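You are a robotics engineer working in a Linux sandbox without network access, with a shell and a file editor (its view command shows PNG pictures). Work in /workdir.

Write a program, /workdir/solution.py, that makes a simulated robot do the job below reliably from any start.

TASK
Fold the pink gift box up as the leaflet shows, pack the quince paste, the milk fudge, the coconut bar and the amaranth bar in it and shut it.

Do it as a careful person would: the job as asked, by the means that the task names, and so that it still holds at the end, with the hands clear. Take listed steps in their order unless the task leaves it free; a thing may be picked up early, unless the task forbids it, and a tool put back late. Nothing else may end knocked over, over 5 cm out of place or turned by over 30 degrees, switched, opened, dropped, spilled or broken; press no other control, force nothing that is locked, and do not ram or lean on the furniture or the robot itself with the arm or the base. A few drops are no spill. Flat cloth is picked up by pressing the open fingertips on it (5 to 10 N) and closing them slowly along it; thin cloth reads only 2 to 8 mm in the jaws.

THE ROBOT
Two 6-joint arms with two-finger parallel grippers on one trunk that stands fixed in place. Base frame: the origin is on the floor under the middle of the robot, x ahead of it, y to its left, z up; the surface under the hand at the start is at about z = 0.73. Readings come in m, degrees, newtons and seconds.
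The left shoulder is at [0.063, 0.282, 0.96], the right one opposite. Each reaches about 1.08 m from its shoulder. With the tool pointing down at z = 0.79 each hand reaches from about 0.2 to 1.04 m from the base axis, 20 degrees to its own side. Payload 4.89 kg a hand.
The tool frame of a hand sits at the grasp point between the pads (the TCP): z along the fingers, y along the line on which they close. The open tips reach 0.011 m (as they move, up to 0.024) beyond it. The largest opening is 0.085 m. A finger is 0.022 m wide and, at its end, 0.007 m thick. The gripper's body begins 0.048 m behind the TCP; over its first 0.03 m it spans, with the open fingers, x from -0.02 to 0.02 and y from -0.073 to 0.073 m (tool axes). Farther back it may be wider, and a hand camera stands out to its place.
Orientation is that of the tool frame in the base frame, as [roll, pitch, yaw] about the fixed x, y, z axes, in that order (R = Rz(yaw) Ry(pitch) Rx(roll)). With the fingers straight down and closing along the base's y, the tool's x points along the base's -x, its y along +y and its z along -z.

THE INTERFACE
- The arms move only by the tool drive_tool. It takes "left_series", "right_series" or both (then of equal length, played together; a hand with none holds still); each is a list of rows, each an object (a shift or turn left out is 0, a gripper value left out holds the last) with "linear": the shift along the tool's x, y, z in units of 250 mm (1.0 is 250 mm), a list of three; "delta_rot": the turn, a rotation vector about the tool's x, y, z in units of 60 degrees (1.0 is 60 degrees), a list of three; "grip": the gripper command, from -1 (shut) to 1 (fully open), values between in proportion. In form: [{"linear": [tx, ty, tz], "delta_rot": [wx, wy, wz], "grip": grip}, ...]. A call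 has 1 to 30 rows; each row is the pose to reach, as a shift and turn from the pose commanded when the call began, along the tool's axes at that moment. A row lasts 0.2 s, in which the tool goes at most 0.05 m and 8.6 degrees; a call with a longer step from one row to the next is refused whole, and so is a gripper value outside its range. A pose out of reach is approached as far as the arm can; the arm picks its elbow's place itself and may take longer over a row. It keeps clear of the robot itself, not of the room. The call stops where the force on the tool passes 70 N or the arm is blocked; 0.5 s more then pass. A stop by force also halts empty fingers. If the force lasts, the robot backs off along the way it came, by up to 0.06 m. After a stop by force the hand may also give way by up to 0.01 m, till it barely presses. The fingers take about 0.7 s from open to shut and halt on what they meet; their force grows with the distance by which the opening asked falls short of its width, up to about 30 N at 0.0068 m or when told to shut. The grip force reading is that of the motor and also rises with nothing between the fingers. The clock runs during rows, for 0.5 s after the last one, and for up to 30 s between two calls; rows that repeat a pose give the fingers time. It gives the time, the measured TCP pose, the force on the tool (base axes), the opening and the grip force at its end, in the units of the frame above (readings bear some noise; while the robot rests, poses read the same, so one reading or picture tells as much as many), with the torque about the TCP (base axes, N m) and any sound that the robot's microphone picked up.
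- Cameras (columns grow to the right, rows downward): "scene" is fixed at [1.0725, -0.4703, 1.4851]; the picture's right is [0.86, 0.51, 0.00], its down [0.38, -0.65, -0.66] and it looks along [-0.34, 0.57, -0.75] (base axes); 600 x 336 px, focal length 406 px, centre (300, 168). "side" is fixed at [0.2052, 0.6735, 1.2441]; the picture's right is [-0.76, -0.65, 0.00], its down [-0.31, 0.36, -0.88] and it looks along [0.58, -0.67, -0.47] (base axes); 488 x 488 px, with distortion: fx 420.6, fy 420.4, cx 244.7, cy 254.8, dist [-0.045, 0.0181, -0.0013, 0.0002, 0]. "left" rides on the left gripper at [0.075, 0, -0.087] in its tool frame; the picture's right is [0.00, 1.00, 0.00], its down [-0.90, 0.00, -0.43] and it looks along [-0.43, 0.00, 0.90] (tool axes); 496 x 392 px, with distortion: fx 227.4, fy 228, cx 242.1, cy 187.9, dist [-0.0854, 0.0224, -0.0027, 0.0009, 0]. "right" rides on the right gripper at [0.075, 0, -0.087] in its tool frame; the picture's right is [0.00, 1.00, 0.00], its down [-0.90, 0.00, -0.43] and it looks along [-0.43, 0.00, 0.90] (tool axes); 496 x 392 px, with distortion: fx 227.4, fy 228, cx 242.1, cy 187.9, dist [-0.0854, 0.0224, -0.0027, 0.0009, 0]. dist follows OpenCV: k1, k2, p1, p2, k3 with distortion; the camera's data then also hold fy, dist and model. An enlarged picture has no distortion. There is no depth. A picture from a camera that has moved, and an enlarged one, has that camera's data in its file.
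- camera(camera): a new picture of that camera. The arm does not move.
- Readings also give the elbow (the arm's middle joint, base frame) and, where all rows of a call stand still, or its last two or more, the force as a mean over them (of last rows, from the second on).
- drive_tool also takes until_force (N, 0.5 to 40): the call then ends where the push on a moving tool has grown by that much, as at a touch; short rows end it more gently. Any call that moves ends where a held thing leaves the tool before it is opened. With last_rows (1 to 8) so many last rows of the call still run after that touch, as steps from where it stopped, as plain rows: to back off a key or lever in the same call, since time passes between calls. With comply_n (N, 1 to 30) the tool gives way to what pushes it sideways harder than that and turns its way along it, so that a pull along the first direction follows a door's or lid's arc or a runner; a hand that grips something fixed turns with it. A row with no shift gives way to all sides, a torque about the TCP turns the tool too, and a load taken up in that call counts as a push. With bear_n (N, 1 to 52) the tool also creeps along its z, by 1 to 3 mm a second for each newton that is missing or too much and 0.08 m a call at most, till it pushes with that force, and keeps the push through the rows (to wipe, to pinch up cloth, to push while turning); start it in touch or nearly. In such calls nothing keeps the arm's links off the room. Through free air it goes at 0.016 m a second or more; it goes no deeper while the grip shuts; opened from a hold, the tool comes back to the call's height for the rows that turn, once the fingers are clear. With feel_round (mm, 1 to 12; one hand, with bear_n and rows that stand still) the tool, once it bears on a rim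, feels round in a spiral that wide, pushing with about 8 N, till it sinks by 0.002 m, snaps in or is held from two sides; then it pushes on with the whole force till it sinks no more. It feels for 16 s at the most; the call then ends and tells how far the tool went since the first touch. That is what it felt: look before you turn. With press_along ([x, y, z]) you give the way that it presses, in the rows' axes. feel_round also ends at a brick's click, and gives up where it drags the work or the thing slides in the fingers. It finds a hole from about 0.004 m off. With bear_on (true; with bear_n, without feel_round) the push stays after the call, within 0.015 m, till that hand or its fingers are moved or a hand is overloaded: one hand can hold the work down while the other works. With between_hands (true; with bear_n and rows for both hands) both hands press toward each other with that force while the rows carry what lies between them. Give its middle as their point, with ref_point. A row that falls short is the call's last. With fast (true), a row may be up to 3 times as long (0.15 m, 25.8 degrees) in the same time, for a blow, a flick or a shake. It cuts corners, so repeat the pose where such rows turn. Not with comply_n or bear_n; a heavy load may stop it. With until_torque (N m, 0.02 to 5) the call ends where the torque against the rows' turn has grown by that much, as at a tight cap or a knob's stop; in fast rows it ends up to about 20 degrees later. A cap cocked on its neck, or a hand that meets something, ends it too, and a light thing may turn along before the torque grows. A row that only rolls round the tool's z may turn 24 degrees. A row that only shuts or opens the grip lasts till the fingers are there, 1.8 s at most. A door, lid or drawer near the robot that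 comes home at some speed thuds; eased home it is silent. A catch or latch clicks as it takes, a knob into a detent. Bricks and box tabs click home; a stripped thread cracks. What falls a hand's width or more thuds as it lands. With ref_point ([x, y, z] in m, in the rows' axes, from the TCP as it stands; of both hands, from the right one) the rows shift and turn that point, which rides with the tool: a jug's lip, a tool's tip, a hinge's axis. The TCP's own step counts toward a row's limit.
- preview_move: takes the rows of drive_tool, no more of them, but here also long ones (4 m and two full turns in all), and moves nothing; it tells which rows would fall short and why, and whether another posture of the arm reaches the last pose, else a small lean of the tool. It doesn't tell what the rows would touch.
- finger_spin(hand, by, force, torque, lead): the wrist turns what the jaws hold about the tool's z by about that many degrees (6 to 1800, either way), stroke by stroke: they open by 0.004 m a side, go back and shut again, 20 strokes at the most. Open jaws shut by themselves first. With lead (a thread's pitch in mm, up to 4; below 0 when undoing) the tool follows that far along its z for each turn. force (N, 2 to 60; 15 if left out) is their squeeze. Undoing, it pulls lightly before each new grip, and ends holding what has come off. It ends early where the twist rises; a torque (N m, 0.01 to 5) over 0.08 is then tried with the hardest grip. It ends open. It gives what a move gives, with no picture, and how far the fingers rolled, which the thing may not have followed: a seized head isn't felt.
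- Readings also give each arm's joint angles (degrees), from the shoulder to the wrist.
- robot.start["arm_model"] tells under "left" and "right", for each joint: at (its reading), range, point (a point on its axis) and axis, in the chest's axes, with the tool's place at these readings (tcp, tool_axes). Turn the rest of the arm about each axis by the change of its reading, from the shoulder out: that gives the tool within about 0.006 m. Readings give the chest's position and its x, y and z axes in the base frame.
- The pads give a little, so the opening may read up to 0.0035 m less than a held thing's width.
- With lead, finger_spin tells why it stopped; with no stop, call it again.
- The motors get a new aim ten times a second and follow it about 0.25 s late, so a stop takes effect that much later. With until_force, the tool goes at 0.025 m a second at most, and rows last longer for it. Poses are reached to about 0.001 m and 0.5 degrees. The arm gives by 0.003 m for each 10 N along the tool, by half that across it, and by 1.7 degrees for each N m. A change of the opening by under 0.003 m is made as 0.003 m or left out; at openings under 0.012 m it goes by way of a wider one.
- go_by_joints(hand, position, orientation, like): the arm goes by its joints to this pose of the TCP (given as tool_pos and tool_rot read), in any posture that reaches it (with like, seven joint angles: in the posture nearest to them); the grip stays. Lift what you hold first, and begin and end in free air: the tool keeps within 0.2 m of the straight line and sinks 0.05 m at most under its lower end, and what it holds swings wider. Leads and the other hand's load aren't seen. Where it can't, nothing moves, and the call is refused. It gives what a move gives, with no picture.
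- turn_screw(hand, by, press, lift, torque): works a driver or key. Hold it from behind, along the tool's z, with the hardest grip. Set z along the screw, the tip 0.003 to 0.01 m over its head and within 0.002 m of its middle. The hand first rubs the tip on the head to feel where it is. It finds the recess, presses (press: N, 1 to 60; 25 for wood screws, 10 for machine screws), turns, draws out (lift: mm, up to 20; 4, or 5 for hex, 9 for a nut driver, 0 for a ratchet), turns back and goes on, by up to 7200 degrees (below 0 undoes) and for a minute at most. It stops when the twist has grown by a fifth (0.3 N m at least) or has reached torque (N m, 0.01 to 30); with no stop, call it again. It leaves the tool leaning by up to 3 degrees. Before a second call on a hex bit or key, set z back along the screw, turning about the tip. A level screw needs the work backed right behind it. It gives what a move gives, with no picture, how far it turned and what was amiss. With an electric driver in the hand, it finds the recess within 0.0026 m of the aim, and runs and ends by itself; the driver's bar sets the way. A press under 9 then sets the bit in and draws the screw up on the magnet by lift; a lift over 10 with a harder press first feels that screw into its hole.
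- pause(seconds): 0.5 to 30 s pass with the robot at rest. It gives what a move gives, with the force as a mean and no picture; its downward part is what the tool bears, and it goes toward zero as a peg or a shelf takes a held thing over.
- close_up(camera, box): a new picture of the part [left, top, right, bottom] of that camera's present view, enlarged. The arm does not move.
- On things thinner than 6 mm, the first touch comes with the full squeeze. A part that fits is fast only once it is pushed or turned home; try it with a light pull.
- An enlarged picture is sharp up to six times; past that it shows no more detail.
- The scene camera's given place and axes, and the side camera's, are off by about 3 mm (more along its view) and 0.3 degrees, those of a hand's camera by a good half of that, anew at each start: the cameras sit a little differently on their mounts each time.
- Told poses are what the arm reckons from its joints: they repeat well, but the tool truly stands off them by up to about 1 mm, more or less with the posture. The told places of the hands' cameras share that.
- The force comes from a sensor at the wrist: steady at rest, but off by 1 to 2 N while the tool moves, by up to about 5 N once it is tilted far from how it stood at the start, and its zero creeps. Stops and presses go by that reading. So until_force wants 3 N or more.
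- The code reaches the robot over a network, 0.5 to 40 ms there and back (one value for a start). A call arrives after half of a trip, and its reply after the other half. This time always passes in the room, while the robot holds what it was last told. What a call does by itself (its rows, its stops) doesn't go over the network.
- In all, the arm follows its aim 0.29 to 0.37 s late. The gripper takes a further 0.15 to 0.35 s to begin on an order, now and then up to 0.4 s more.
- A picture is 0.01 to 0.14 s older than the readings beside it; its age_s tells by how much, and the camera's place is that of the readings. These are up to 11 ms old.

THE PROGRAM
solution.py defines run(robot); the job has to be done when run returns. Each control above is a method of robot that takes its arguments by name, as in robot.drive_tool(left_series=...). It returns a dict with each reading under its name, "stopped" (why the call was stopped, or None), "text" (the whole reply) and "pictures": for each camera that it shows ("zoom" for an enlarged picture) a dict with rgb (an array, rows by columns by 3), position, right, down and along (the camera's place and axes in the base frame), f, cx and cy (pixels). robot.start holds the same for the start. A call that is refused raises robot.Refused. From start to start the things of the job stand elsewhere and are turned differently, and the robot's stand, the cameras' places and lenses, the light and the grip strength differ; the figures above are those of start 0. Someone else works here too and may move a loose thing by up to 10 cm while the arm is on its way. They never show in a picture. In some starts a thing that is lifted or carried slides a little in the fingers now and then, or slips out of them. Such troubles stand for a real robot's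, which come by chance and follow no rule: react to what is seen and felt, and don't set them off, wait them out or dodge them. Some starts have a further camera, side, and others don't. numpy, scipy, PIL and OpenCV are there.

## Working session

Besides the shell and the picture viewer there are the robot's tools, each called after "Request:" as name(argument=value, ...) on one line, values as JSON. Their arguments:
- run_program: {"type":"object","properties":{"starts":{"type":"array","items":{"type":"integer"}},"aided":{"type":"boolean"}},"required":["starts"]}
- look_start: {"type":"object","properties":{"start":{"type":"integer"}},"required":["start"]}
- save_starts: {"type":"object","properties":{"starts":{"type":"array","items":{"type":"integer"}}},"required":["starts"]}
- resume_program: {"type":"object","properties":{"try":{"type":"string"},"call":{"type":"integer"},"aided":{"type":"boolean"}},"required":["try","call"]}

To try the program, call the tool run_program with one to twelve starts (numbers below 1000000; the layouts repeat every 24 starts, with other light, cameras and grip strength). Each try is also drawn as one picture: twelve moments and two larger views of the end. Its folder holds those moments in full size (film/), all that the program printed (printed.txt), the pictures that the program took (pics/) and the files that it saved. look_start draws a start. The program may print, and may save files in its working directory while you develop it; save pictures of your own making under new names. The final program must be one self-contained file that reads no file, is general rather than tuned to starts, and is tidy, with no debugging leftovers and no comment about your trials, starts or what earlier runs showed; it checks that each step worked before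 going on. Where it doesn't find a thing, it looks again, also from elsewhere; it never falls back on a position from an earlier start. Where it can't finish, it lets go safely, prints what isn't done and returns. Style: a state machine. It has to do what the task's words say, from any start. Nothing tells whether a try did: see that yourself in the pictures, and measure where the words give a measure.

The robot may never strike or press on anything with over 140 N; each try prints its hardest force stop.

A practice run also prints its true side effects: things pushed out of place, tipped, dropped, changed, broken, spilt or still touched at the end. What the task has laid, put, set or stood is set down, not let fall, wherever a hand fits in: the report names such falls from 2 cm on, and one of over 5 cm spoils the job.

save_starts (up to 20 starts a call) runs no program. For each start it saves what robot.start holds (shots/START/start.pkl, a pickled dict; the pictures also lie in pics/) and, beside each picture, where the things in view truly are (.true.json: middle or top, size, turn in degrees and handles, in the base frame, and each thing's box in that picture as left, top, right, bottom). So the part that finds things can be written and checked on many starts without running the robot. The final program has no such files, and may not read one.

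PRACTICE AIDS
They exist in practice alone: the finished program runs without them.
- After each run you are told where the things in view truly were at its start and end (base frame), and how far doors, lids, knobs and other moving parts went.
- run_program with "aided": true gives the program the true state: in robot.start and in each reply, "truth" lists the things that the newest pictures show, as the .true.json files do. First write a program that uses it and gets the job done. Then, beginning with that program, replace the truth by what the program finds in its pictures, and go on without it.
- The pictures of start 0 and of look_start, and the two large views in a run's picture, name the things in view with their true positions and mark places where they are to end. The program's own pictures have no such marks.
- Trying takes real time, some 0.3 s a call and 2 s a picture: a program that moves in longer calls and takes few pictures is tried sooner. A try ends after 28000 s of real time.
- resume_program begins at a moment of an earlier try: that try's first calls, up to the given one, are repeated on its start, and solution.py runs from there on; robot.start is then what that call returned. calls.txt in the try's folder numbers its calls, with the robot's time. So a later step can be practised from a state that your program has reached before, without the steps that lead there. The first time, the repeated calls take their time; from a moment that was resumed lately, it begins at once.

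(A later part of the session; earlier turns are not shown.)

```bash
cd /workdir; md5sum solution.py final_v1.py; wc -l src/*.py; cat src/g_job.py
```

```text
3e6a021e774d4a0dd43cd8d3e14c0e04  solution.py
3e6a021e774d4a0dd43cd8d3e14c0e04  final_v1.py
  237 src/a_core.py
   74 src/b_card.py
  276 src/c_vision.py
  133 src/d_scene.py
  334 src/e_folds.py
  216 src/f_moves.py
  531 src/g_job.py
 1801 total


# -------- The state machine -------------------------------------------------------------------------------------------

class State(Enum):
    SURVEY = auto()
    PARK = auto()
    DRAG = auto()
    BACK_WALL = auto()
    FRONT_WALL = auto()
    EARS = auto()
    SIDE_WALLS = auto()
    SLIDE = auto()
    PACK = auto()
    WINGS = auto()
    FLAP = auto()
    LID = auto()
    RECOVER = auto()
    GIVE_UP = auto()
    END = auto()


# How often a state may be entered: 4 times, unless it is listed here.
MOST_VISITS = {State.SURVEY: 45, State.PARK: 14, State.DRAG: 16, State.EARS: 6, State.SIDE_WALLS: 6, State.PACK: 12,
               State.WINGS: 6, State.RECOVER: 14}
MOST_KNOCKS = 4
# The leaflet's steps in their order, each with the least angles of the hinges that show it done.
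STEPS = {State.BACK_WALL: {"back wall": 70},
         State.FRONT_WALL: {"front wall": 75},
         State.EARS: {f"{hand} {end} ear": 78 for hand in HANDS for end in ("front", "back")},
         State.SIDE_WALLS: {f"{hand} inner wall": 90 for hand in HANDS},
         State.PACK: {},
         State.WINGS: {f"{hand} wing": 70 for hand in HANDS},
         State.FLAP: {"flap": 28},
         State.LID: {"lid": 85}}
# The ways a side wall may stand (outer wall, top, inner wall): flat, sprung back, wrapped loosely, locked.
LOOSE, LOCKED = (89, 88, 89), (90, 90, 90)
WALL_SHAPES = ((0, 0, 0), (30, 50, 0), (52, 50, 55), LOOSE, LOCKED)
# Where the hands look down on the table from; when something is not found, they take the next place.
VANTAGES = ((0.68, 0.2, 1.2), (0.62, 0.32, 1.17), (0.74, 0.16, 1.14))
LOOK_FROM = ((190, 10, 180), (33, 0, -90))
STAND_BY = ((290, 0, 170), UPRIGHT, OPENING)


class Job:
    """One method for each state: it does its step, measures the result and names the next state."""

    def __init__(self, robot):
        self.arms = Arms(robot)
        self.eyes = Eyes(self.arms)
        self.grid = Grid(*AREA, 0.002)
        self.box = BoxFrame((0.75, 0, TABLE_HEIGHT), 0)
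        self.table = self.site = None
        self.angles = {}
        self.sweets, self.packed = {}, {}
        self.holds = {}
        self.load = None
        self.visits = Counter()
        self.misses = 0

    def work(self, state=State.SURVEY):
        while state is not State.END:
            self.visits[state] += 1
            if self.visits[state] > MOST_VISITS.get(state, 4):
                state = State.GIVE_UP
            try:
                state = getattr(self, state.name.lower())()
            except (Setback, ValueError, self.arms.robot.Refused) as setback:
                print(f"{state.name}: {setback}")
                state = State.END if state is State.GIVE_UP else State.RECOVER

    # What is done, and what comes next

    def undone(self, step, hand=""):
        """The hinges, or the sweets, that a step still lacks."""
        if step is State.PACK:
            return [name for name in TINTS if name not in self.packed]
        return [hinge for hinge, least in STEPS[step].items()
                if hinge.startswith(hand) and self.angles.get(hinge, 0) < least]

    def side_to_do(self, step, first):
        return next(box for box in (self.frame(first), self.frame(-first)) if self.undone(step, box.worker))

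    def next_step(self):
        if not self.holds and self.misplaced():
            return State.PARK
        if self.off_site() > 1:
            return State.SLIDE if not self.undone(State.FRONT_WALL) else State.DRAG
        return next((step for step in STEPS if self.undone(step)), State.END)

    def packing_pose(self):
        return BoxFrame(self.site.to_base((0, INLAND_Y - OVERHANG_Y, 0)), self.site.yaw)

    def goal(self):
        """Where the box belongs: over the table's edge until its walls are up, then wholly on the table."""
        return self.site.facing(1) if self.undone(State.SIDE_WALLS) else self.packing_pose()

    def off_site(self):
        """How far the box is from there, in units of what is tolerable."""
        x, y, _ = self.goal().from_base(self.box.origin)
        slack = 1 if not self.angles else 1.4 if self.undone(State.SIDE_WALLS) else 5
        return max(abs(x) / 8, abs(y) / 3, abs(wrapped(self.box.yaw - self.site.yaw)) / 1.2) / slack

    def frame(self, way=1):
        """The box as the hand nearer to its site sees it, or (way = -1) as the other one does."""
        return self.box.facing(way * self.site.side)

    # Looking

    def views_from_above(self):
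        x, y, z = VANTAGES[self.misses % len(VANTAGES)]
        self.arms.fly({hand: [(np.array([x, way * y, z]), attitude(0, 0, 180), OPENING)]
                       for hand, way in zip(HANDS, (1, -1))})
        views = []
        for hand, way in zip(HANDS, (1, -1)):
            half = ((0.47, 0.55), (0.47, -0.1), (1.12, 0.6), (1.12, -0.1))
            views += self.eyes.look(np.array([(ahead, way * side, TABLE_HEIGHT) for ahead, side in half]), hand)
        return views

    def find_box(self, views):
        """Searches the whole table for the box; tells whether its model fits what was found."""
        yaws = self.site.yaw + np.arange(-60, 61, 4) if self.angles else range(-180, 180, 4)
        box = search_box(views, self.box, self.angles, yaws)
        if self.angles:
            box = search_box(views, box, self.angles, box.yaw + np.arange(-20, 21, 4))
        else:
            self.eyes.balance(views, box)
        box, agreement = fit_box(views, box, self.angles, mounts=None if self.site else self.eyes.mounts)
        if agreement > 0.3:
            self.box = box
        return agreement > 0.3

    def inspect_blank(self, views):
        """Looks at the blank closely from two sides with each hand, which also shows how the cameras sit."""
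        x, y, _ = self.box.to_base(BLANK_MIDDLE)
        for ahead, camera in ((0.03, 180), (0.0, 90)):
            self.arms.fly({hand: [(np.array([min(x + ahead, 0.76), y + way * 0.12, TABLE_HEIGHT + 0.19]),
                                   attitude(0, 0, way * camera), OPENING)] for hand, way in zip(HANDS, (1, -1))})
            views = views + self.eyes.look(box_points(self.box, {}), *HANDS)
        self.box = fit_box(views, self.box, {}, mounts=self.eyes.mounts)[0]

    def inspect_box(self):
        """Measures the pose of the standing box from both sides."""
        self.arms.fly({box.worker: [box.tips(*LOOK_FROM)] for box in (self.frame(), self.frame(-1))})
        views = self.eyes.look(box_points(self.box, self.angles), *HANDS)
        box, agreement = fit_box(views, self.box, self.angles)
        if agreement < 0.35:
            raise Setback("the box is not where it was")
        self.box = box

    def verify(self, views):
        if not in_place(views, self.box, self.angles):
            raise Setback("the box has been moved")

    def examine(self, box, settings):
        """The working hand looks at the box and notes which of these settings its hinges have."""
        self.arms.fly({box.worker: [box.tips(*LOOK_FROM)]})
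        views = self.eyes.look(box_points(self.box, *({**self.angles, **setting} for setting in settings)), box.worker)
        self.angles.update(likeliest(views, self.box, self.angles, settings))
        self.verify(views)
        return views[0]

    def find_sweets(self, views):
        """Searches the table, and then the box, for the sweets not yet packed; tells whether all are found."""
        names = self.undone(State.PACK)
        allowed = self.table.open_ground()
        if self.angles:
            allowed &= ~grown(self.grid.paint([footprint(self.box, -86, 86, -54, 54)]), 6)
        self.sweets = named(search_sweets(views, self.grid, range(0, 180, 15), len(names), allowed), names)
        missing = [name for name in names if name not in self.sweets]
        if missing and not self.undone(State.SIDE_WALLS):
            self.find_in_box(missing[0])
        return len(self.sweets) + len(self.packed) == len(TINTS)

    def find_in_box(self, name):
        """Looks into the box for a sweet besides those that are known to be there."""
        box = self.frame()
        self.stand_by()
        grid = Grid(box.origin - 0.12, box.origin + 0.12, 0.0015)
        free = grid.paint([footprint(box, -64, 64, -37, 37)]) & ~grid.paint(map(Sweet.outline, self.packed.values()))
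        self.arms.fly({box.worker: [box.tips(point, UPRIGHT, OPENING) for point in ((120, -20, 170), (0, 15, 240))]})
        views = self.eyes.look(footprint(box, -90, 90, -60, 60), box.worker)
        for sweet in search_sweets(views, grid, range(0, 180, 6), 1, free, box.origin):
            self.packed[name] = sweet

    # Holding the box

    def hold(self, box, take, release):
        """This frame's holding hand takes the box over from its working hand."""
        if box.holder not in self.holds:
            self.holds[box.holder] = release, box
            take(self.arms, box)
        self.let_go(box.worker)

    def let_go(self, hand):
        if hand in self.holds:
            release, box = self.holds.pop(hand)
            release(self.arms, box)

    def stand_by(self, *hands):
        frames = [box for box in (self.site, self.site.mirror()) if box.worker in (hands or HANDS)]
        self.arms.fly({box.worker: [box.tips(*STAND_BY)] for box in frames})

    def free_hands(self):
        """Puts back what is being carried, lets the box go and lifts both hands clear."""
        if self.load:
            put_back(self.arms, *self.load)
        self.load = None
        for hand in sorted(HANDS, key=lambda hand: hand in self.holds):
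            self.arms.settle(hand)
            self.let_go(hand)
            self.arms.withdraw(hand)

    # Making room for the work

    def box_side(self, thing):
        """1 for a thing to the right of the box's site, -1 for one to its left."""
        return 1 if self.site.facing(1).from_base(thing.origin)[0] > 0 else -1

    def nearest_hand(self, sweet):
        return self.site.facing(self.box_side(sweet)).worker

    def busy_ground(self):
        outlines = [footprint(self.site, *zone) for zone in HAND_ZONES]
        if not self.angles:
            outlines += swept_outlines(drag_plan(self.box, self.site))
        return self.grid.gauge(self.grid.paint(outlines))

    def neighbours(self, name):
        outlines = [sweet.outline() for other, sweet in self.sweets.items() if other != name]
        return self.grid.gauge(self.grid.paint(outlines))

    def other_things(self, besides=False):
        return self.grid.gauge(self.table.behind_edge & ~(self.table.bare | besides))

    def box_ground(self, box):
        """The ground under the standing box and its spread wings."""
        return self.grid.gauge(self.grid.paint([footprint(box, -90, 90, -56, 56), footprint(box, -122, 122, 48, 60)]))

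    def standing_ground(self):
        return self.box_ground(self.box) if self.angles else self.grid.gauge(self.grid.paint([]))

    def reaches(self, grip):
        return self.arms.stretch(grip.hand, grip.at(100)) < ARM_REACH

    def packing_grip(self, name, tilt):
        """The best grip by a sweet's ends that leads on to the box; None if it cannot be taken so where it lies."""
        sweet, neighbours, things = self.sweets[name], self.neighbours(name), self.other_things()
        box = self.box_ground(self.packing_pose() if self.undone(State.SIDE_WALLS) else self.box)
        grips = [grip for grip in grips_on(sweet, [self.nearest_hand(sweet)], [tilt], [SWEET_LENGTH])
                 if self.reaches(grip) and neighbours(grip.fingers()) > 3 and box(grip.sweep()) > 8
                 and abs(self.site.from_base(sweet.origin)[0]) > 160]
        return max(grips, key=lambda grip: min(things(grip.sweep()), 15) - abs(grip.yaw + 90) / 20, default=None)

    def misplaced(self):
        """The sweets that lie in the work's way or cannot be taken well."""
        busy, folding = self.busy_ground(), self.undone(State.SIDE_WALLS)
        return [name for name, sweet in self.sweets.items()
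                if (folding and busy(sweet.outline()) < 8)
                or not all(self.packing_grip(name, tilt) for tilt in PACKING_TILTS)]

    def parking_grip(self, name):
        """The grip that has most room round a sweet."""
        sweet = self.sweets[name]
        neighbours, box, things = self.neighbours(name), self.standing_ground(), self.other_things()
        grips = list(filter(self.reaches, grips_on(sweet, HANDS, (6, 18, 30))))
        if not grips:
            raise Setback(f"the {name} is out of reach")
        return max(grips, key=lambda grip: 4 * min(neighbours(grip.fingers()), 8) + 8 * min(box(grip.body()), 6)
                   + min(things(grip.body()), 10) / 2 - grip.tilt / 6 + 20 * (grip.hand == self.nearest_hand(sweet)))

    def parking_place(self, name, grip):
        """The grip's pose at the roomiest place that is out of the work's way and has a clear way to it."""
        neighbours, box, things = self.neighbours(name), self.standing_ground(), self.other_things()
        ahead = self.other_things(besides=grown(self.grid.paint([grip.body()]), 8))
        busy, brink, side = self.busy_ground(), self.grid.gauge(~self.table.bare), self.box_side(grip)
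        spots = self.grid.points(TABLE_HEIGHT)[::3, ::3][self.table.bare[::3, ::3]]
        spots = spots[self.site.facing(side).from_base(spots)[:, 0] > 0]
        choices = []
        for yaw in (yaw for yaw in (-175, -90, -5) if abs(yaw - grip.yaw) < 135):
            goal = grip.moved((0, 0, 0), yaw)
            sweet = Sweet((0, 0, 0), yaw + 90 * (grip.span < SWEET_LENGTH))
            again = max(grips_on(sweet, [grip.hand], [6], [SWEET_LENGTH]), key=lambda again: side * again.yaw)
            outline, fingers, body = (spots[:, None] + points[::2] for points in (
                sweet.outline(), np.vstack([goal.fingers(), again.fingers()]), np.vstack([goal.body(), again.body()])))
            poses = [goal.at(100)] + [again.leaning(tilt).at(100) for tilt in PACKING_TILTS]
            stretch = np.max([self.arms.stretch(grip.hand, (spots + position, axes)) for position, axes, _ in poses], 0)
            room = np.min([busy(outline) - 14, brink(outline) - 6, neighbours(fingers) - 8, neighbours(outline) - 26,
                           (ARM_REACH - 0.015 - stretch) * 1000], 0)
            way = np.hstack([places[:, None] + grip.moved((0, 0, 0), turned).body()[::3]
                             for places, turned in way_round(grip, spots, yaw)])
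            score = (np.minimum(room, 12) * 4 + np.minimum(box(way), 6) * 6 + np.minimum(ahead(way), 12) * 2.5
                     + np.minimum(things(body), 20) / 2 - np.linalg.norm(spots - grip.origin, axis=1) * 40
                     - abs(again.yaw + 90) / 30)
            choices.append((score.max(), room[score.argmax()], yaw, tuple(spots[score.argmax()])))
        _, room, yaw, spot = max(choices)
        if room < 0:
            raise Setback(f"there is no room to set the {name} aside")
        return grip.moved(spot, yaw)

    def sight_sweet(self, name, grip, heights):
        """Looks at a sweet from one height after another, as glare may hide it, and aims the grip anew."""
        sweet = self.sweets[name]
        for height in heights:
            self.arms.fly({grip.hand: [grip.open_at(height)]})
            found = confirm_sweet(*self.eyes.look(footprint(sweet, -55, 55, -45, 45), grip.hand), sweet)
            if found:
                self.sweets[name] = found
                return grip.moved(found.origin, grip.yaw + found.yaw - sweet.yaw)
        raise Setback(f"the {name} is not where it was")

    def pick_up(self, name, grip):
        """Closes in on a sweet, looking on the way, and takes it. Returns the grip as made."""
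        self.arms.fly({grip.hand: [grip.open_at(130)]})
        for heights in ((100, 140), (40, 70, 100)):
            grip = self.sight_sweet(name, grip, heights)
        self.arms.fly({grip.hand: [grip.open_at(30)]})
        if not close_on_sweet(self.arms, grip, name):
            self.arms.move({grip.hand: [grip.open_at(0)] * 2})
            raise Setback(f"the fingers missed the {name}")
        return grip

    def free_slot(self, hand):
        """The side and row for the next sweet, and the height of what it will lie on."""
        own = 1 if hand == "right" else -1
        packed = self.grid.gauge(self.grid.paint(map(Sweet.outline, self.packed.values())))
        for side, row in ((own, BACK_ROW), (own, FRONT_ROW), (-own, BACK_ROW), (-own, FRONT_ROW)):
            if packed(footprint(self.box.facing(side), SLOT_X - 33, SLOT_X + 33, row - 14, row + 14)) > 0:
                return side, row, CARD
        return own, BACK_ROW, CARD + SWEET_HEIGHT

    # The states

    def survey(self):
        """Finds the box and the sweets from above."""
        views = self.views_from_above()
        found = self.find_box(views)
        if found:
            if not self.angles and (self.site is None or self.off_site() < 2):
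                self.inspect_blank(views)
            if self.site is None:
                self.table = Table(views, self.grid, self.box)
            found = self.find_sweets(views)
        if not found:
            self.misses += 1
            return State.SURVEY if self.misses < 9 else State.GIVE_UP
        self.table.bare |= grown(self.grid.paint(map(Sweet.outline, self.sweets.values())), 9) & self.table.behind_edge
        self.site = self.site or choose_site(self.table)
        if self.angles:
            self.stand_by()
            self.inspect_box()
        return self.next_step()

    def park(self):
        """Sets aside a sweet that lies in the way."""
        name = max(self.misplaced(), key=lambda name: min(self.neighbours(name)(self.parking_grip(name).fingers()), 8))
        grip = self.parking_grip(name)
        goal = self.parking_place(name, grip)
        self.stand_by()
        grip = self.pick_up(name, grip)
        way = [grip.at(28)] + [grip.moved(*pose).at(28) for pose in way_round(grip, goal.origin, goal.yaw)]
        self.load = grip, way
        carry(self.arms, grip.hand, way[:1])
        carry(self.arms, grip.hand, way[1:])
        set_down(self.arms, goal)
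        self.load = None
        return State.SURVEY

    def drag(self):
        """Drags the blank to the table's edge."""
        first, last = drag_plan(self.box, self.site)[:2]
        holds = drag_holds(self.arms, self.table, first, last, flat=not self.angles)
        hover(self.arms, holds, 70)
        hover(self.arms, holds, 25)
        self.verify(self.eyes.look(box_points(self.box, self.angles), *HANDS))
        drag_blank(self.arms, holds, first, last)
        return State.SURVEY

    def back_wall(self):
        """Raises the back wall, with the lid on it."""
        box = self.frame()
        if self.angles.get("back wall", 0) < 30:
            self.let_go(box.holder)
            self.stand_by()
            approach_blank(self.arms, box)
            self.verify(self.eyes.look(box_points(self.box, self.angles), *HANDS))
            self.holds[box.holder] = release_base, box
            lift_lid(self.arms, box)
        else:
            self.hold(box, press_base_from_front, release_base)
            go_behind_lid(self.arms, box, self.angles["back wall"], self.angles["lid"], -8)
        set_back_wall(self.arms, box)
        self.examine(box, [{"back wall": wall, "lid": lid} for wall in range(0, 96, 4) for lid in (0, -16)])
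        if self.angles["back wall"] < 30:
            self.angles.clear()
            raise Setback("the finger missed the lid")
        self.arms.lift_off(box.holder)
        del self.holds[box.holder]
        return self.next_step()

    def front_wall(self):
        """Raises the front wall."""
        box = self.frame()
        self.hold(box, press_base, release_base)
        set_front_wall(self.arms, box)
        self.examine(box, [{"front wall": angle} for angle in range(90, -1, -5)])
        return self.next_step()

    def ears(self):
        """Turns in the two ears on one side."""
        box = self.side_to_do(State.EARS, -1)
        self.hold(box, pinch_front_wall, release_front_wall)
        self.arms.fly({box.worker: [box.tips(*LOOK_FROM)]})
        ears = self.undone(State.EARS, box.worker)
        for ear in ears:
            (set_front_ear if "front" in ear else set_back_ear)(self.arms, box)
        view = self.examine(box, [{"back wall": wall} for wall in range(72, 93, 4)])
        self.angles.update({ear: edge_angle(view, self.box, self.angles, ear) for ear in ears})
        return self.next_step()

    def side_walls(self):
        """Wraps one side wall over its ears until its tabs click into the base."""
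        box = self.side_to_do(State.SIDE_WALLS, 1)
        hinges = [f"{box.worker} {part}" for part in ("outer wall", "wall top", "inner wall")]
        self.hold(box, pinch_front_wall, release_front_wall)
        if (self.angles["lid"] < -8 or self.angles["back wall"] < 82) and self.visits[State.SIDE_WALLS] <= 2:
            nudge_upright(self.arms, box, 18)
            self.examine(box, [{"back wall": wall, "lid": lid} for wall in range(72, 93, 3) for lid in (-16, -8, 0)])
            return State.SIDE_WALLS
        self.arms.fly({box.worker: [box.tips(*LOOK_FROM)]})
        clicks = self.arms.clicks
        if self.angles.get(hinges[0], 0) < 45:
            wrap_side_wall(self.arms, box, self.table)
        else:
            rewrap_side_wall(self.arms, box)
        seat_side_wall(self.arms, box)
        for y in (WALL_Y, 22, -28):
            if self.arms.clicks < clicks + 2:
                press_side_wall(self.arms, box, y)
        shapes = [shape for shape in WALL_SHAPES if shape != (LOOSE if self.arms.clicks > clicks else LOCKED)]
        view = self.examine(box, [dict(zip(hinges, shape)) for shape in shapes])
        if not self.undone(State.SIDE_WALLS, box.worker):
            upright = [{"back wall": 89, "lid": lid} for lid in range(-16, 7, 2)]
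            self.angles.update(likeliest([view], self.box, self.angles, upright))
        return self.next_step()

    def slide(self):
        """Brings the standing box to where it belongs."""
        box = self.frame(-1 if self.site.worker in self.holds else 1)
        self.hold(box, pinch_front_wall, release_front_wall)
        self.box = self.goal()
        box = self.box.facing(box.side)
        self.holds[box.holder] = release_front_wall, box
        slide_box(self.arms, box)
        self.let_go(box.holder)
        self.inspect_box()
        return self.next_step()

    def pack(self):
        """Sets the next sweet into the box, while the other hand watches that the box stays put."""
        name = self.undone(State.PACK)[0]
        hand = self.nearest_hand(self.sweets[name])
        side, row, floor = self.free_slot(hand)
        box, own = self.box.facing(side), self.box.facing(1 if hand == "right" else -1)
        self.arms.fly({hand: [own.tips(*STAND_BY)], own.holder: [own.mirror().tips(*LOOK_FROM)]})
        grip = self.pick_up(name, self.packing_grip(name, PACKING_TILTS[row < 0]))
        over, down = way_to_box(grip, box, row), way_into_box(grip, box, row, floor)
        self.load = grip, over + down
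        carry(self.arms, hand, over[:3])
        self.verify(self.eyes.glance(box_points(self.box, self.angles), own.holder))
        carry(self.arms, hand, over[3:])
        self.verify(self.eyes.glance(box_points(self.box, self.angles), own.holder))
        carry(self.arms, hand, down, stride=17)
        self.load = None
        release_in_box(self.arms, grip, box, row)
        slot = Sweet(box.to_base((SLOT_X, row, 0)), box.yaw)
        found = confirm_sweet(*self.eyes.look(footprint(box, -85, 85, -55, 55), hand), slot)
        self.stand_by(hand)
        if not found:
            return State.SURVEY
        self.packed[name] = Sweet(found.origin, found.yaw)
        del self.sweets[name]
        if not self.sweets:
            self.inspect_box()
        return self.next_step()

    def wings(self):
        """Turns in one of the lid's wings."""
        box = self.side_to_do(State.WINGS, -1)
        wing = f"{box.worker} wing"
        self.let_go(box.worker)
        self.hold(box, pinch_flap, release_flap)
        set_wing(self.arms, box)
        self.angles[wing] = edge_angle(self.examine(box, [{wing: 0}, {wing: 84}]), self.box, self.angles, wing)
        return self.next_step()

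    def flap(self):
        """Bends the tuck flap."""
        box = self.frame()
        self.let_go(box.worker)
        self.hold(box, pinch_flap, release_flap)
        self.holds[box.worker] = leave_back, box.mirror()
        back_box(self.arms, box.mirror())
        set_flap(self.arms, box)
        del self.holds[box.holder]
        self.examine(box.mirror(), [{"flap": flap, "lid": lid} for flap in range(0, 81, 4) for lid in (0, 6)])
        return self.next_step()

    def lid(self):
        """Closes the lid, with the flap tucked in."""
        box = self.frame(-1)
        self.hold(box, back_box, leave_back)
        tuck_flap(self.arms, box, self.angles["lid"], self.angles["flap"])
        self.let_go(box.holder)
        press_lid(self.arms, box)
        self.examine(box, [{"lid": 90, "flap": 90}] + [{"lid": lid, "flap": 52} for lid in range(0, 75, 4)]
                     + [{"lid": lid, "flap": 96} for lid in range(70, 85, 4)])
        return self.next_step()

    def recover(self):
        self.free_hands()
        return State.SURVEY if self.arms.knocks < MOST_KNOCKS else State.GIVE_UP

    def give_up(self):
        print("Not done:", ", ".join(part for step in STEPS for part in self.undone(step)))
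        self.free_hands()
        return State.END


def run(robot):
    Job(robot).work()
```

```bash
cd /workdir; cat tmp/o217.py; diff -r src_v4 src
```

```text
import sys,json,glob; sys.path.insert(0,'/workdir/tmp')
from cur import *
from PIL import Image
P='/workdir/runs/101_start217/pics/'
def view(n,hand,g=1):
    d=json.load(open(P+n+'_zoom.json')); d['rgb']=np.array(Image.open(P+n+'_zoom.png').convert('RGB')); return View(hand,d,gains=g)
first=sorted(glob.glob(P+'*_zoom.png'))[:2]
G={}
for f,h in zip(first,HANDS):
    v=view(f.split('/')[-1][:3],h); G[h]=PINK/np.median(v.rgb[coverage(v,BoxFrame((0.737,0.099,0.73),-124),{})>0],0)
vs=[view('307','left',G['left']),view('308','right',G['right'])]
top=[view('301','left',G['left']),view('303','right',G['right'])]
base={'front wall':90,'back wall':84,'lid':0,'left front ear':93,'left back ear':90,'right front ear':96,'right back ear':87}
H=['left outer wall','left wall top','left inner wall']
true=BoxFrame((0.643,0.068,0.73),-91)
for name,a in [('s%s'%(s,),{**base,**dict(zip(H,s))}) for s in WALL_SHAPES]+[('true',{**base,'front wall':77,'back wall':76,'lid':-6,'right front ear':76,'right back ear':84,**dict(zip(H,(52,31,73)))})]:
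    b=search_box(top,true,a,-90+np.arange(-60,61,4)); b=search_box(top,b,a,b.yaw+np.arange(-20,21,4)); b,ag=fit_box(top,b,a)
    b2,ag2=fit_box(vs,b,a)
    print(name,true.from_base(b.origin).round(1),round(b.yaw,1),round(ag,2),'|',true.from_base(b2.origin).round(1),round(b2.yaw,1),round(ag2,2))
    a=dict(a)
    for k in range(2):
        for S in ([{'back wall':w,'lid':l} for w in range(72,93,4) for l in (-16,-8,0)],[{'front wall':w} for w in (90,85,80,75)],[dict(zip(H,s)) for s in WALL_SHAPES]):
            a.update(likeliest(vs,b2,a,S))
        b2,ag2=fit_box(vs,b2,a)
        print('    ',[a[k] for k in ['back wall','lid','front wall']+H],true.from_base(b2.origin).round(1),round(b2.yaw,1),round(ag2,2))
diff -r src_v4/e_folds.py src/e_folds.py
12c12
< CLOSING_ROUND = ((64.5, 26, 46), (67.5, 22, 40), (70.5, 16, 34), (73.5, 11, 28), (76.5, 10, 22), (76.5, 10, 22))
---
> CLOSING_ROUND = ((69, 31, 44), (69.5, 26, 38), (71.5, 20, 32), (74, 15, 27), (76.5, 11, 22), (76.5, 10, 22))
215,216c215,216
<     turning_down = [laying(100, 43), laying(112, 46), inner_finger(box, (38, y, 28), UPRIGHT, 54)]
<     arms.move({box.worker: turning_down + astride(box, CLOSING_ROUND)}, stride=6)
---
>     turning_down = [laying(100, 41), laying(112, 42), inner_finger(box, (44, y, 33), UPRIGHT, 50)]
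>     arms.move({box.worker: turning_down + astride(box, CLOSING_ROUND)}, stride=4)
220c220
<     """One finger stands a side that has sprung back up again, the other turns its inner wall down."""
---
>     """One finger stands a side that has sprung back up again, the other creases its top and turns the inner wall down."""
225,226c225,230
<     turning_down = [at(67, 52, 40, 54), at(65.5, 43, 25, 50), at(65, 33, 10, 46)]
<     arms.move({box.worker: turning_down + astride(box, CLOSING_ROUND)}, stride=6)
---
>     arms.move({box.worker: [at(67, 52, 40, 54)]}, stride=6)
>     arms.move({box.worker: [at(77, 54, 50, 30)] + [at(84, 54, 52, 8)] * 4}, stride=2)
>     arms.move({box.worker: [at(83, 40, 52, 8)]}, stride=2)
>     arms.wait(SETTING_TIME)
>     turning_down = [at(84, 52, 52, 8), at(75, 48, 38, 32), at(69.5, 42, 25, 41), at(67.5, 35, 10, 44)]
>     arms.move({box.worker: turning_down + astride(box, CLOSING_ROUND)}, stride=3)
```

```bash
cd /workdir; cat src/c_vision.py; cat src/b_card.py
```

```text
# -------- Seeing the box ----------------------------------------------------------------------------------------------

PINK, DARK = (157, 111, 106), 3.5
AREA = ((0.44, -0.6), (1.12, 0.6))


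class View:
    """An enlarged picture from a hand's camera. Its channels: redness, yellowness and brightness, all logarithmic."""

    def __init__(self, hand, picture, mount=np.zeros(6), gains=1):
        self.hand, self.mount = hand, mount
        self.position = np.array(picture["position"], float)
        self.axes = np.column_stack([picture["right"], picture["down"], picture["along"]]).astype(float)
        self.focal, self.centre = picture["f"], np.array([picture["cx"], picture["cy"]]) - 0.5
        self.rgb = cv2.GaussianBlur(np.float32(picture["rgb"]), (0, 0), 0.7)
        self.develop(gains)

    def develop(self, gains):
        red, green, blue = cv2.split(np.log(self.rgb * np.float32(gains) + 10))
        self.colour = cv2.merge([red - green, (red + green) / 2 - blue, (red + green + blue) / 3])

    def project(self, points, mount=None):
        """Pixels of base-frame points. `mount` corrects the camera's place (mm) and aim (degrees)."""
        mount = self.mount if mount is None else mount
        seen = (points - self.position) @ self.axes - mount[:3] / 1000
        seen = seen + np.cross(seen, np.radians(mount[3:]))
        return self.centre + self.focal * seen[..., :2] / np.maximum(seen[..., 2:], 1e-3)

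    def read(self, pixels):
        """The colours at an array (rows, columns, 2) of pixels; NaN outside the picture."""
        return cv2.remap(self.colour, np.float32(np.clip(pixels, -9, 9999)), None, cv2.INTER_LINEAR,
                         borderValue=(math.nan,) * 3)


class Eyes:
    """Takes pictures with the hands' cameras, enlarged round what matters."""

    def __init__(self, arms):
        self.arms = arms
        self.mounts = {hand: np.zeros(6) for hand in HANDS}
        self.gains = dict.fromkeys(HANDS, 1)
        self.whole = {hand: (View(hand, arms.robot.camera(camera=hand)["pictures"][hand]), *arms.pose(hand))
                      for hand in HANDS}

    def look(self, points, *hands):
        """Views from hands that have only just stopped."""
        self.arms.wait(0.5)
        return self.glance(points, *hands)

    def glance(self, points, *hands):
        views = []
        for hand in hands:
            whole, first, first_axes = self.whole[hand]
            position, axes = self.arms.pose(hand)
            pixels = whole.project(first + (points - position) @ axes @ first_axes.T)
            frame = np.clip([pixels.min(0) - 12, pixels.max(0) + 12], 0, whole.colour.shape[1::-1])
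            if np.any(frame[1] - frame[0] < 24):
                raise Setback(f"the {hand} camera does not show what it should")
            reply = self.arms.robot.close_up(camera=hand, box=np.int32(frame).ravel().tolist())
            views.append(View(hand, reply["pictures"]["zoom"], self.mounts[hand], self.gains[hand]))
        return views

    def balance(self, views, blank):
        """Takes each camera's colour cast and exposure from the flat blank, and evens them out from here on."""
        for view in views:
            card = view.rgb[coverage(view, blank, {}) > 0]
            if len(card) > 1000:
                self.gains[view.hand] = PINK / np.maximum(np.median(card, 0), 1)
                view.develop(self.gains[view.hand])


class Grid:
    """A level raster in the base frame: rows along x, columns along y."""

    def __init__(self, low, high, step):
        self.low, self.step = np.array(low[:2], float), step
        self.x, self.y = np.meshgrid(np.arange(low[0], high[0], step), np.arange(low[1], high[1], step), indexing="ij")

    def points(self, height):
        return np.dstack([self.x, self.y, np.full_like(self.x, height)])

    def photo(self, view, height):
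        return view.read(view.project(self.points(height)))

    def place(self, cell):
        return self.low + np.asarray(cell) * self.step

    def paint(self, outlines):
        """The cells inside any of these base-frame polygons."""
        mask = np.zeros(self.x.shape, np.uint8)
        for outline in outlines:
            cells = (np.asarray(outline)[:, :2] - self.low) / self.step
            cv2.fillPoly(mask, [np.int32(np.round(cells[:, ::-1] * 16))], 1, shift=4)
        return mask > 0

    def gauge(self, mask):
        """A function that tells how near (mm) a set of base-frame points comes to these cells."""
        distance = np.minimum(cv2.distanceTransform(np.uint8(~mask), cv2.DIST_L2, 5), 999) * self.step * 1000

        def nearest(points):
            cells = np.clip(np.int32(np.round((points[..., :2] - self.low) / self.step)), 0, np.array(mask.shape) - 1)
            return distance[cells[..., 0], cells[..., 1]].min(-1)

        return nearest


def blend(photos):
    """The mean of the photos that show each cell; NaN where none does."""
    photos = np.array(photos)
    count = np.isfinite(photos).sum(0)
    return np.where(count > 0, np.nansum(photos, 0) / np.maximum(count, 1), np.nan).astype(np.float32)


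def grown(mask, cells):
    return cv2.distanceTransform(np.uint8(~mask), cv2.DIST_L2, 5) <= cells


def filtered(image, kernel):
    """The mean of an image over a mask centred on each cell."""
    return cv2.filter2D(image, -1, np.float32(kernel / kernel.sum()))


def silhouette(view, box, angles):
    """The panels' outlines as the camera sees them against the table."""
    return [view.position + (outline - view.position) * ((view.position[2] - box.origin[2])
                                                         / np.maximum(view.position[2] - outline[:, 2:], 0.02))
            for outline in folded(box, angles, OUTLINES).values()]


def search_box(views, guess, angles, yaws):
    """The box's rough pose: where its shape is redder than its surroundings by most.

    The whole area is searched; `guess` only gives the perspective under which standing panels are seen."""
    grid = Grid(*AREA, 0.004)
    photos = np.array([grid.photo(view, TABLE_HEIGHT) for view in views])
    photos -= np.nanmedian(photos, (1, 2), keepdims=True)
    redness = np.clip(photos[..., 0] - np.maximum(photos[..., 1] - 0.2, 0) - 0.15, -0.1, 0.25)
    redness = np.float32(np.nan_to_num(redness) / np.maximum(np.isfinite(redness).sum(0), 1))
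    stamp = Grid(guess.origin - 70 * grid.step, guess.origin + 70.5 * grid.step, grid.step)
    best = (-math.inf, None)
    for yaw in yaws:
        shapes = [stamp.paint(silhouette(view, BoxFrame(guess.origin, yaw), angles)) for view in views]
        contrast = sum(filtered(red, shape) - filtered(red, grown(shape, 6) & ~shape)
                       for red, shape in zip(redness, shapes))
        cell = np.unravel_index(contrast.argmax(), contrast.shape)
        if contrast[cell] > best[0]:
            best = contrast[cell], BoxFrame((*grid.place(cell), TABLE_HEIGHT), yaw)
    return best[1]


def edge_places(box, angles, out=0, along=0):
    """The base-frame places of all panels' edge points, moved this far (mm) out of each panel and along its edge."""
    parts = {name: points + out * outward + along * np.cross(outward, UP) for name, (points, outward) in EDGES.items()}
    return np.vstack(list(folded(box, angles, parts).values()))


def coverage(view, box, angles):
    """The pixels in which the camera would see card."""
    covered = np.zeros(view.colour.shape[:2], np.uint8)
    for outline in folded(box, angles, OUTLINES).values():
        cv2.fillPoly(covered, [np.int32(np.clip(view.project(outline), -4000, 4000) * 16)], 1, shift=4)
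    return covered


def card_votes(view, box, angles):
    """For each pixel: 1 if it has the card's tint, -1 if it has another, 0 if it is too dark to tell."""
    redness, yellowness, brightness = cv2.split(view.colour)
    sample = (coverage(view, box, angles) > 0) & (brightness > DARK) & (redness > 0.1)
    pink = np.median(view.colour[sample], 0) if sample.any() else (1.0, 0.0)
    return np.where((redness > 0.6 * pink[0]) & (yellowness < pink[1] + 0.17), 1, -1) * (brightness > DARK)


def likeliest(views, box, angles, settings):
    """The setting of some hinges under which the box's shape covers the pink in the views best."""
    votes = [card_votes(view, box, angles) for view in views]
    return max(settings, key=lambda setting: sum(np.sum(vote * coverage(view, box, {**angles, **setting}))
                                                 for view, vote in zip(views, votes)))


def in_place(views, box, angles):
    """Whether the box's shape covers the pink better where the box is thought to be than a little beside that."""
    votes = [card_votes(view, box, angles) for view in views]
    margins = []
    for shift in ((16, 0, 0), (-16, 0, 0), (0, 16, 0), (0, -16, 0)):
        beside = BoxFrame(box.to_base(shift), box.yaw)
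        changes = [np.int8(coverage(view, box, angles)) - np.int8(coverage(view, beside, angles)) for view in views]
        margins.append(sum(np.sum(vote * change) for vote, change in zip(votes, changes))
                       / max(1, sum(map(np.count_nonzero, changes))))
    return np.mean(margins) > 0.25 and min(margins) > -0.25


def edge_angle(view, box, angles, name):
    """A turned ear or wing stands against other card, so its angle is found from the contrast across its upper edge.

    Where no such edge stands out, it has not been turned."""
    points, outward = EDGES[name]
    upper = points[(outward[:, 1] * np.sign(points[:, 1]) > 0.6) & (abs(points[:, 0] - PANELS[name][1][0]) > 8)]

    def contrast(angle):
        pixels = view.project(folded(box, {**angles, name: angle}, {name: upper})[name])
        normal = unit(pixels[-1] - pixels[0])[::-1] * (1, -1)
        profile = view.read(pixels[:, None] + np.arange(-4, 5)[:, None] * normal) * (2, 2, 1)
        return np.median(np.nan_to_num(np.linalg.norm(np.ptp(profile, axis=1), axis=1)))

    contrasts = {angle: contrast(angle) for angle in range(60, 125, 3)}
    best = max(contrasts, key=contrasts.get)
    return best if contrasts[best] > 0.15 + 2 * np.median(list(contrasts.values())) else 0


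def outline_marks(view, box, angles, reach):
    """Looks up to `reach` mm across the model's silhouette for the step from pink card to something else.

    Returns which edge points are on the silhouette, which of them were found, their pixels and normals."""
    points = edge_places(box, angles)
    pixels = view.project(points)
    tangents = view.project(edge_places(box, angles, along=1)) - pixels
    tangents /= np.linalg.norm(tangents, axis=1, keepdims=True) + 1e-9
    normals = tangents[:, ::-1] * (1, -1)
    normals *= np.sign(np.sum(normals * (view.project(edge_places(box, angles, out=1)) - pixels), 1, keepdims=True))
    scale = view.focal / np.linalg.norm(points - view.position, axis=1)[:, None, None] / 1000

    def across(offsets, shift=0.0):
        return np.float32(pixels[:, None] + scale * (offsets[:, None] * normals[:, None] + shift * tangents[:, None]))

    probes = across(np.array([-4.0, 2.5, 5.0]))
    cover = cv2.remap(coverage(view, box, angles), probes, None, cv2.INTER_NEAREST, borderValue=2)
    on_outline = (cover == (1, 0, 0)).all(1)
    offsets = np.arange(-reach - 3, reach + 3.1, 0.5)
    profile = np.mean([view.read(across(offsets, shift)) for shift in (-1.5, 0, 1.5)], 0)
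    smooth = cv2.blur(profile, (5, 1))
    drop = np.nan_to_num(smooth[:, :-6, 0] - smooth[:, 6:, 0])
    drop[~(smooth[:, 6:, 2] > DARK) | ~(smooth[:, :-6, 0] > 0.1) | ~(smooth[:, :-6, 1] < 0.45)] = 0
    near_peak = abs(np.arange(drop.shape[1]) - drop.argmax(1)[:, None]) < 7
    weights = np.maximum(drop - drop.max(1, keepdims=True) * 0.6, 0) * near_peak
    found = on_outline & (drop.max(1) > 0.1)
    distance = weights @ offsets[3:-3] / (weights.sum(1) + 1e-9)
    return on_outline, found, pixels + scale[:, 0] * distance[:, None] * normals, normals / scale[:, 0]


def fit_box(views, box, angles, mounts=None):
    """Fits the box's pose and, if given, the cameras' mounts to the silhouette in the views.

    Returns the pose and the share of the silhouette that agrees with it."""
    hands = list(mounts or ())
    spread = np.r_[30, 30, 10, [1.5, 1.5, 2, 0.2, 0.2, 0.2] * len(hands)]

    def model(values):
        pose = BoxFrame(box.origin + (values[0] / 1000, values[1] / 1000, 0), box.yaw + values[2])
        return pose, dict(zip(hands, values[3:].reshape(-1, 6)))

    def misses(values, marks):
        pose, moved = model(values)
        points = edge_places(pose, angles)
        return np.concatenate([np.sum((view.project(points, moved.get(view.hand)) - pixels) * normals, 1)[found]
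                               for view, (_, found, pixels, normals) in zip(views, marks)])

    values = np.zeros(len(spread))
    for reach in (14, 7, 4, 3):
        marks = [outline_marks(view, model(values)[0], angles, reach) for view in views]
        for _ in range(4):
            miss = misses(values, marks)
            slopes = np.array([misses(values + step, marks) - miss for step in np.eye(len(values)) * 0.01]) * 100
            weighted = slopes * 0.3 / (1 + (miss * 4 / reach) ** 2)
            values -= np.linalg.solve(weighted @ slopes.T + np.diag(spread ** -2.0),
                                      weighted @ miss + values / spread ** 2)
    pose, moved = model(values)
    for hand in hands:
        mounts[hand][:] = moved[hand]
    return pose, np.sum(abs(misses(values, marks)) < 1.8) / max(40, sum(mark[0].sum() for mark in marks))


def box_points(box, *settings):
    """The corners of all panels under each of these settings of the hinges."""
    return np.vstack([outline for angles in settings for outline in folded(box, angles, OUTLINES).values()])


# -------- The card ----------------------------------------------------------------------------------------------------

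CARD = 1.6
HALF_WIDTH, HALF_DEPTH, WALL, LID, FLAP = 83.4, 53.4, 52.4, 104.5, 46.4
RIM = CARD / 2 + WALL


def rectangle(x0, x1, y0, y1):
    return [(x0, y0), (x1, y0), (x1, y1), (x0, y1)]


def arc(x, y, radius, first, last):
    return [(x + radius * cos(angle), y + radius * sin(angle)) for angle in np.linspace(first, last, 7)]


def mirrored(outline, x=1, y=1):
    return [(x * point[0], y * point[1]) for point in outline]


def blank_panels():
    """For each panel: the panel it hangs on, a point of its hinge, the way it points from there, and its outline.

    All hinges read 0 degrees when flat and 90 when shut."""
    panels = {
        "base": (None, (0, 0), (0, 1), rectangle(-85.85, 85.85, -53.4, 53.4)),
        "front wall": ("base", (0, -53.4), (0, -1),
                       [(-83.4, -53.4), (-83.4, -105.7), *arc(0, -105.7, 11, 180, 0), (83.4, -105.7), (83.4, -53.4)]),
        "back wall": ("base", (0, 53.4), (0, 1), rectangle(-83.4, 83.4, 53.4, 105.8)),
        "lid": ("back wall", (0, 105.8), (0, 1), rectangle(-77.8, 77.8, 105.8, 210.3)),
        "flap": ("lid", (0, 210.3), (0, 1),
                 [(73.6, 210.3), *arc(49.6, 232.7, 24, 0, 90), *arc(-49.6, 232.7, 24, 90, 180), (-73.6, 210.3)])}
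    ear = [(83.4, 55.5), (129, 56), (132.7, 59.7), (132.7, 88), (108, 102), (83.4, 104)]
    inner = [(142.65, 51.3), (192.8, 48.2), (192.8, 37.5), (194.6, 37.5), (194.6, 18.5), (192.8, 18.5)]
    wing = [(77.8, 107.8), (85, 108.8), (92, 112.7), (99.5, 119), (107, 128.5), (114, 140), (121.5, 152),
            (121.5, 189.5), (77.8, 205.5)]
    for side, hand in ((-1, "left"), (1, "right")):
        for name, parent, hinge, outline in (
                ("front ear", "front wall", 83.4, mirrored(ear, y=-1)), ("back ear", "back wall", 83.4, ear),
                ("outer wall", "base", 85.85, rectangle(85.85, 137.8, -54.3, 54.3)),
                ("wall top", hand + " outer wall", 137.8, rectangle(137.8, 142.65, -51.5, 51.5)),
                ("inner wall", hand + " wall top", 142.65, inner + mirrored(inner[::-1], y=-1)),
                ("wing", "lid", 77.8, wing)):
            panels[f"{hand} {name}"] = (parent, (side * hinge, 0), (side, 0), mirrored(outline, x=side))
    return panels


def edge_points(outline, spacing=5.0):
    """Points along an outline, and the way out of it at each."""
    corners = np.array([(x, y, 0.0) for x, y in outline])
    following = np.roll(corners, -1, 0)
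    sense = np.sign(np.cross(corners, following)[:, 2].sum())
    points, outward = [], []
    for first, last in zip(corners, following):
        count = round(np.linalg.norm(last - first) / spacing)
        points += [first + (last - first) * (step + 0.5) / count for step in range(count)]
        outward += [sense * unit(np.cross(last - first, UP))] * count
    return np.array(points), np.array(outward)


PANELS = blank_panels()
OUTLINES = {name: np.array([(x, y, 0.0) for x, y in panel[3]]) for name, panel in PANELS.items()}
EDGES = {name: edge_points(panel[3]) for name, panel in PANELS.items()}


def folded(box, angles, parts):
    """Where points given on the flat panels are in the base frame, with the hinges at these angles."""
    places = {None: (np.eye(3), UP * CARD / 2)}
    for name, (parent, hinge, outward, _) in PANELS.items():
        rotation, shift = places[parent]
        fold, pivot = turn((outward[1], -outward[0], 0), angles.get(name, 0.0)), np.array([*hinge, 0.0])
        places[name] = rotation @ fold, shift + rotation @ (pivot - fold @ pivot)
    return {name: box.facing(1).to_base(points @ places[name][0].T + places[name][1]) for name, points in parts.items()}
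```

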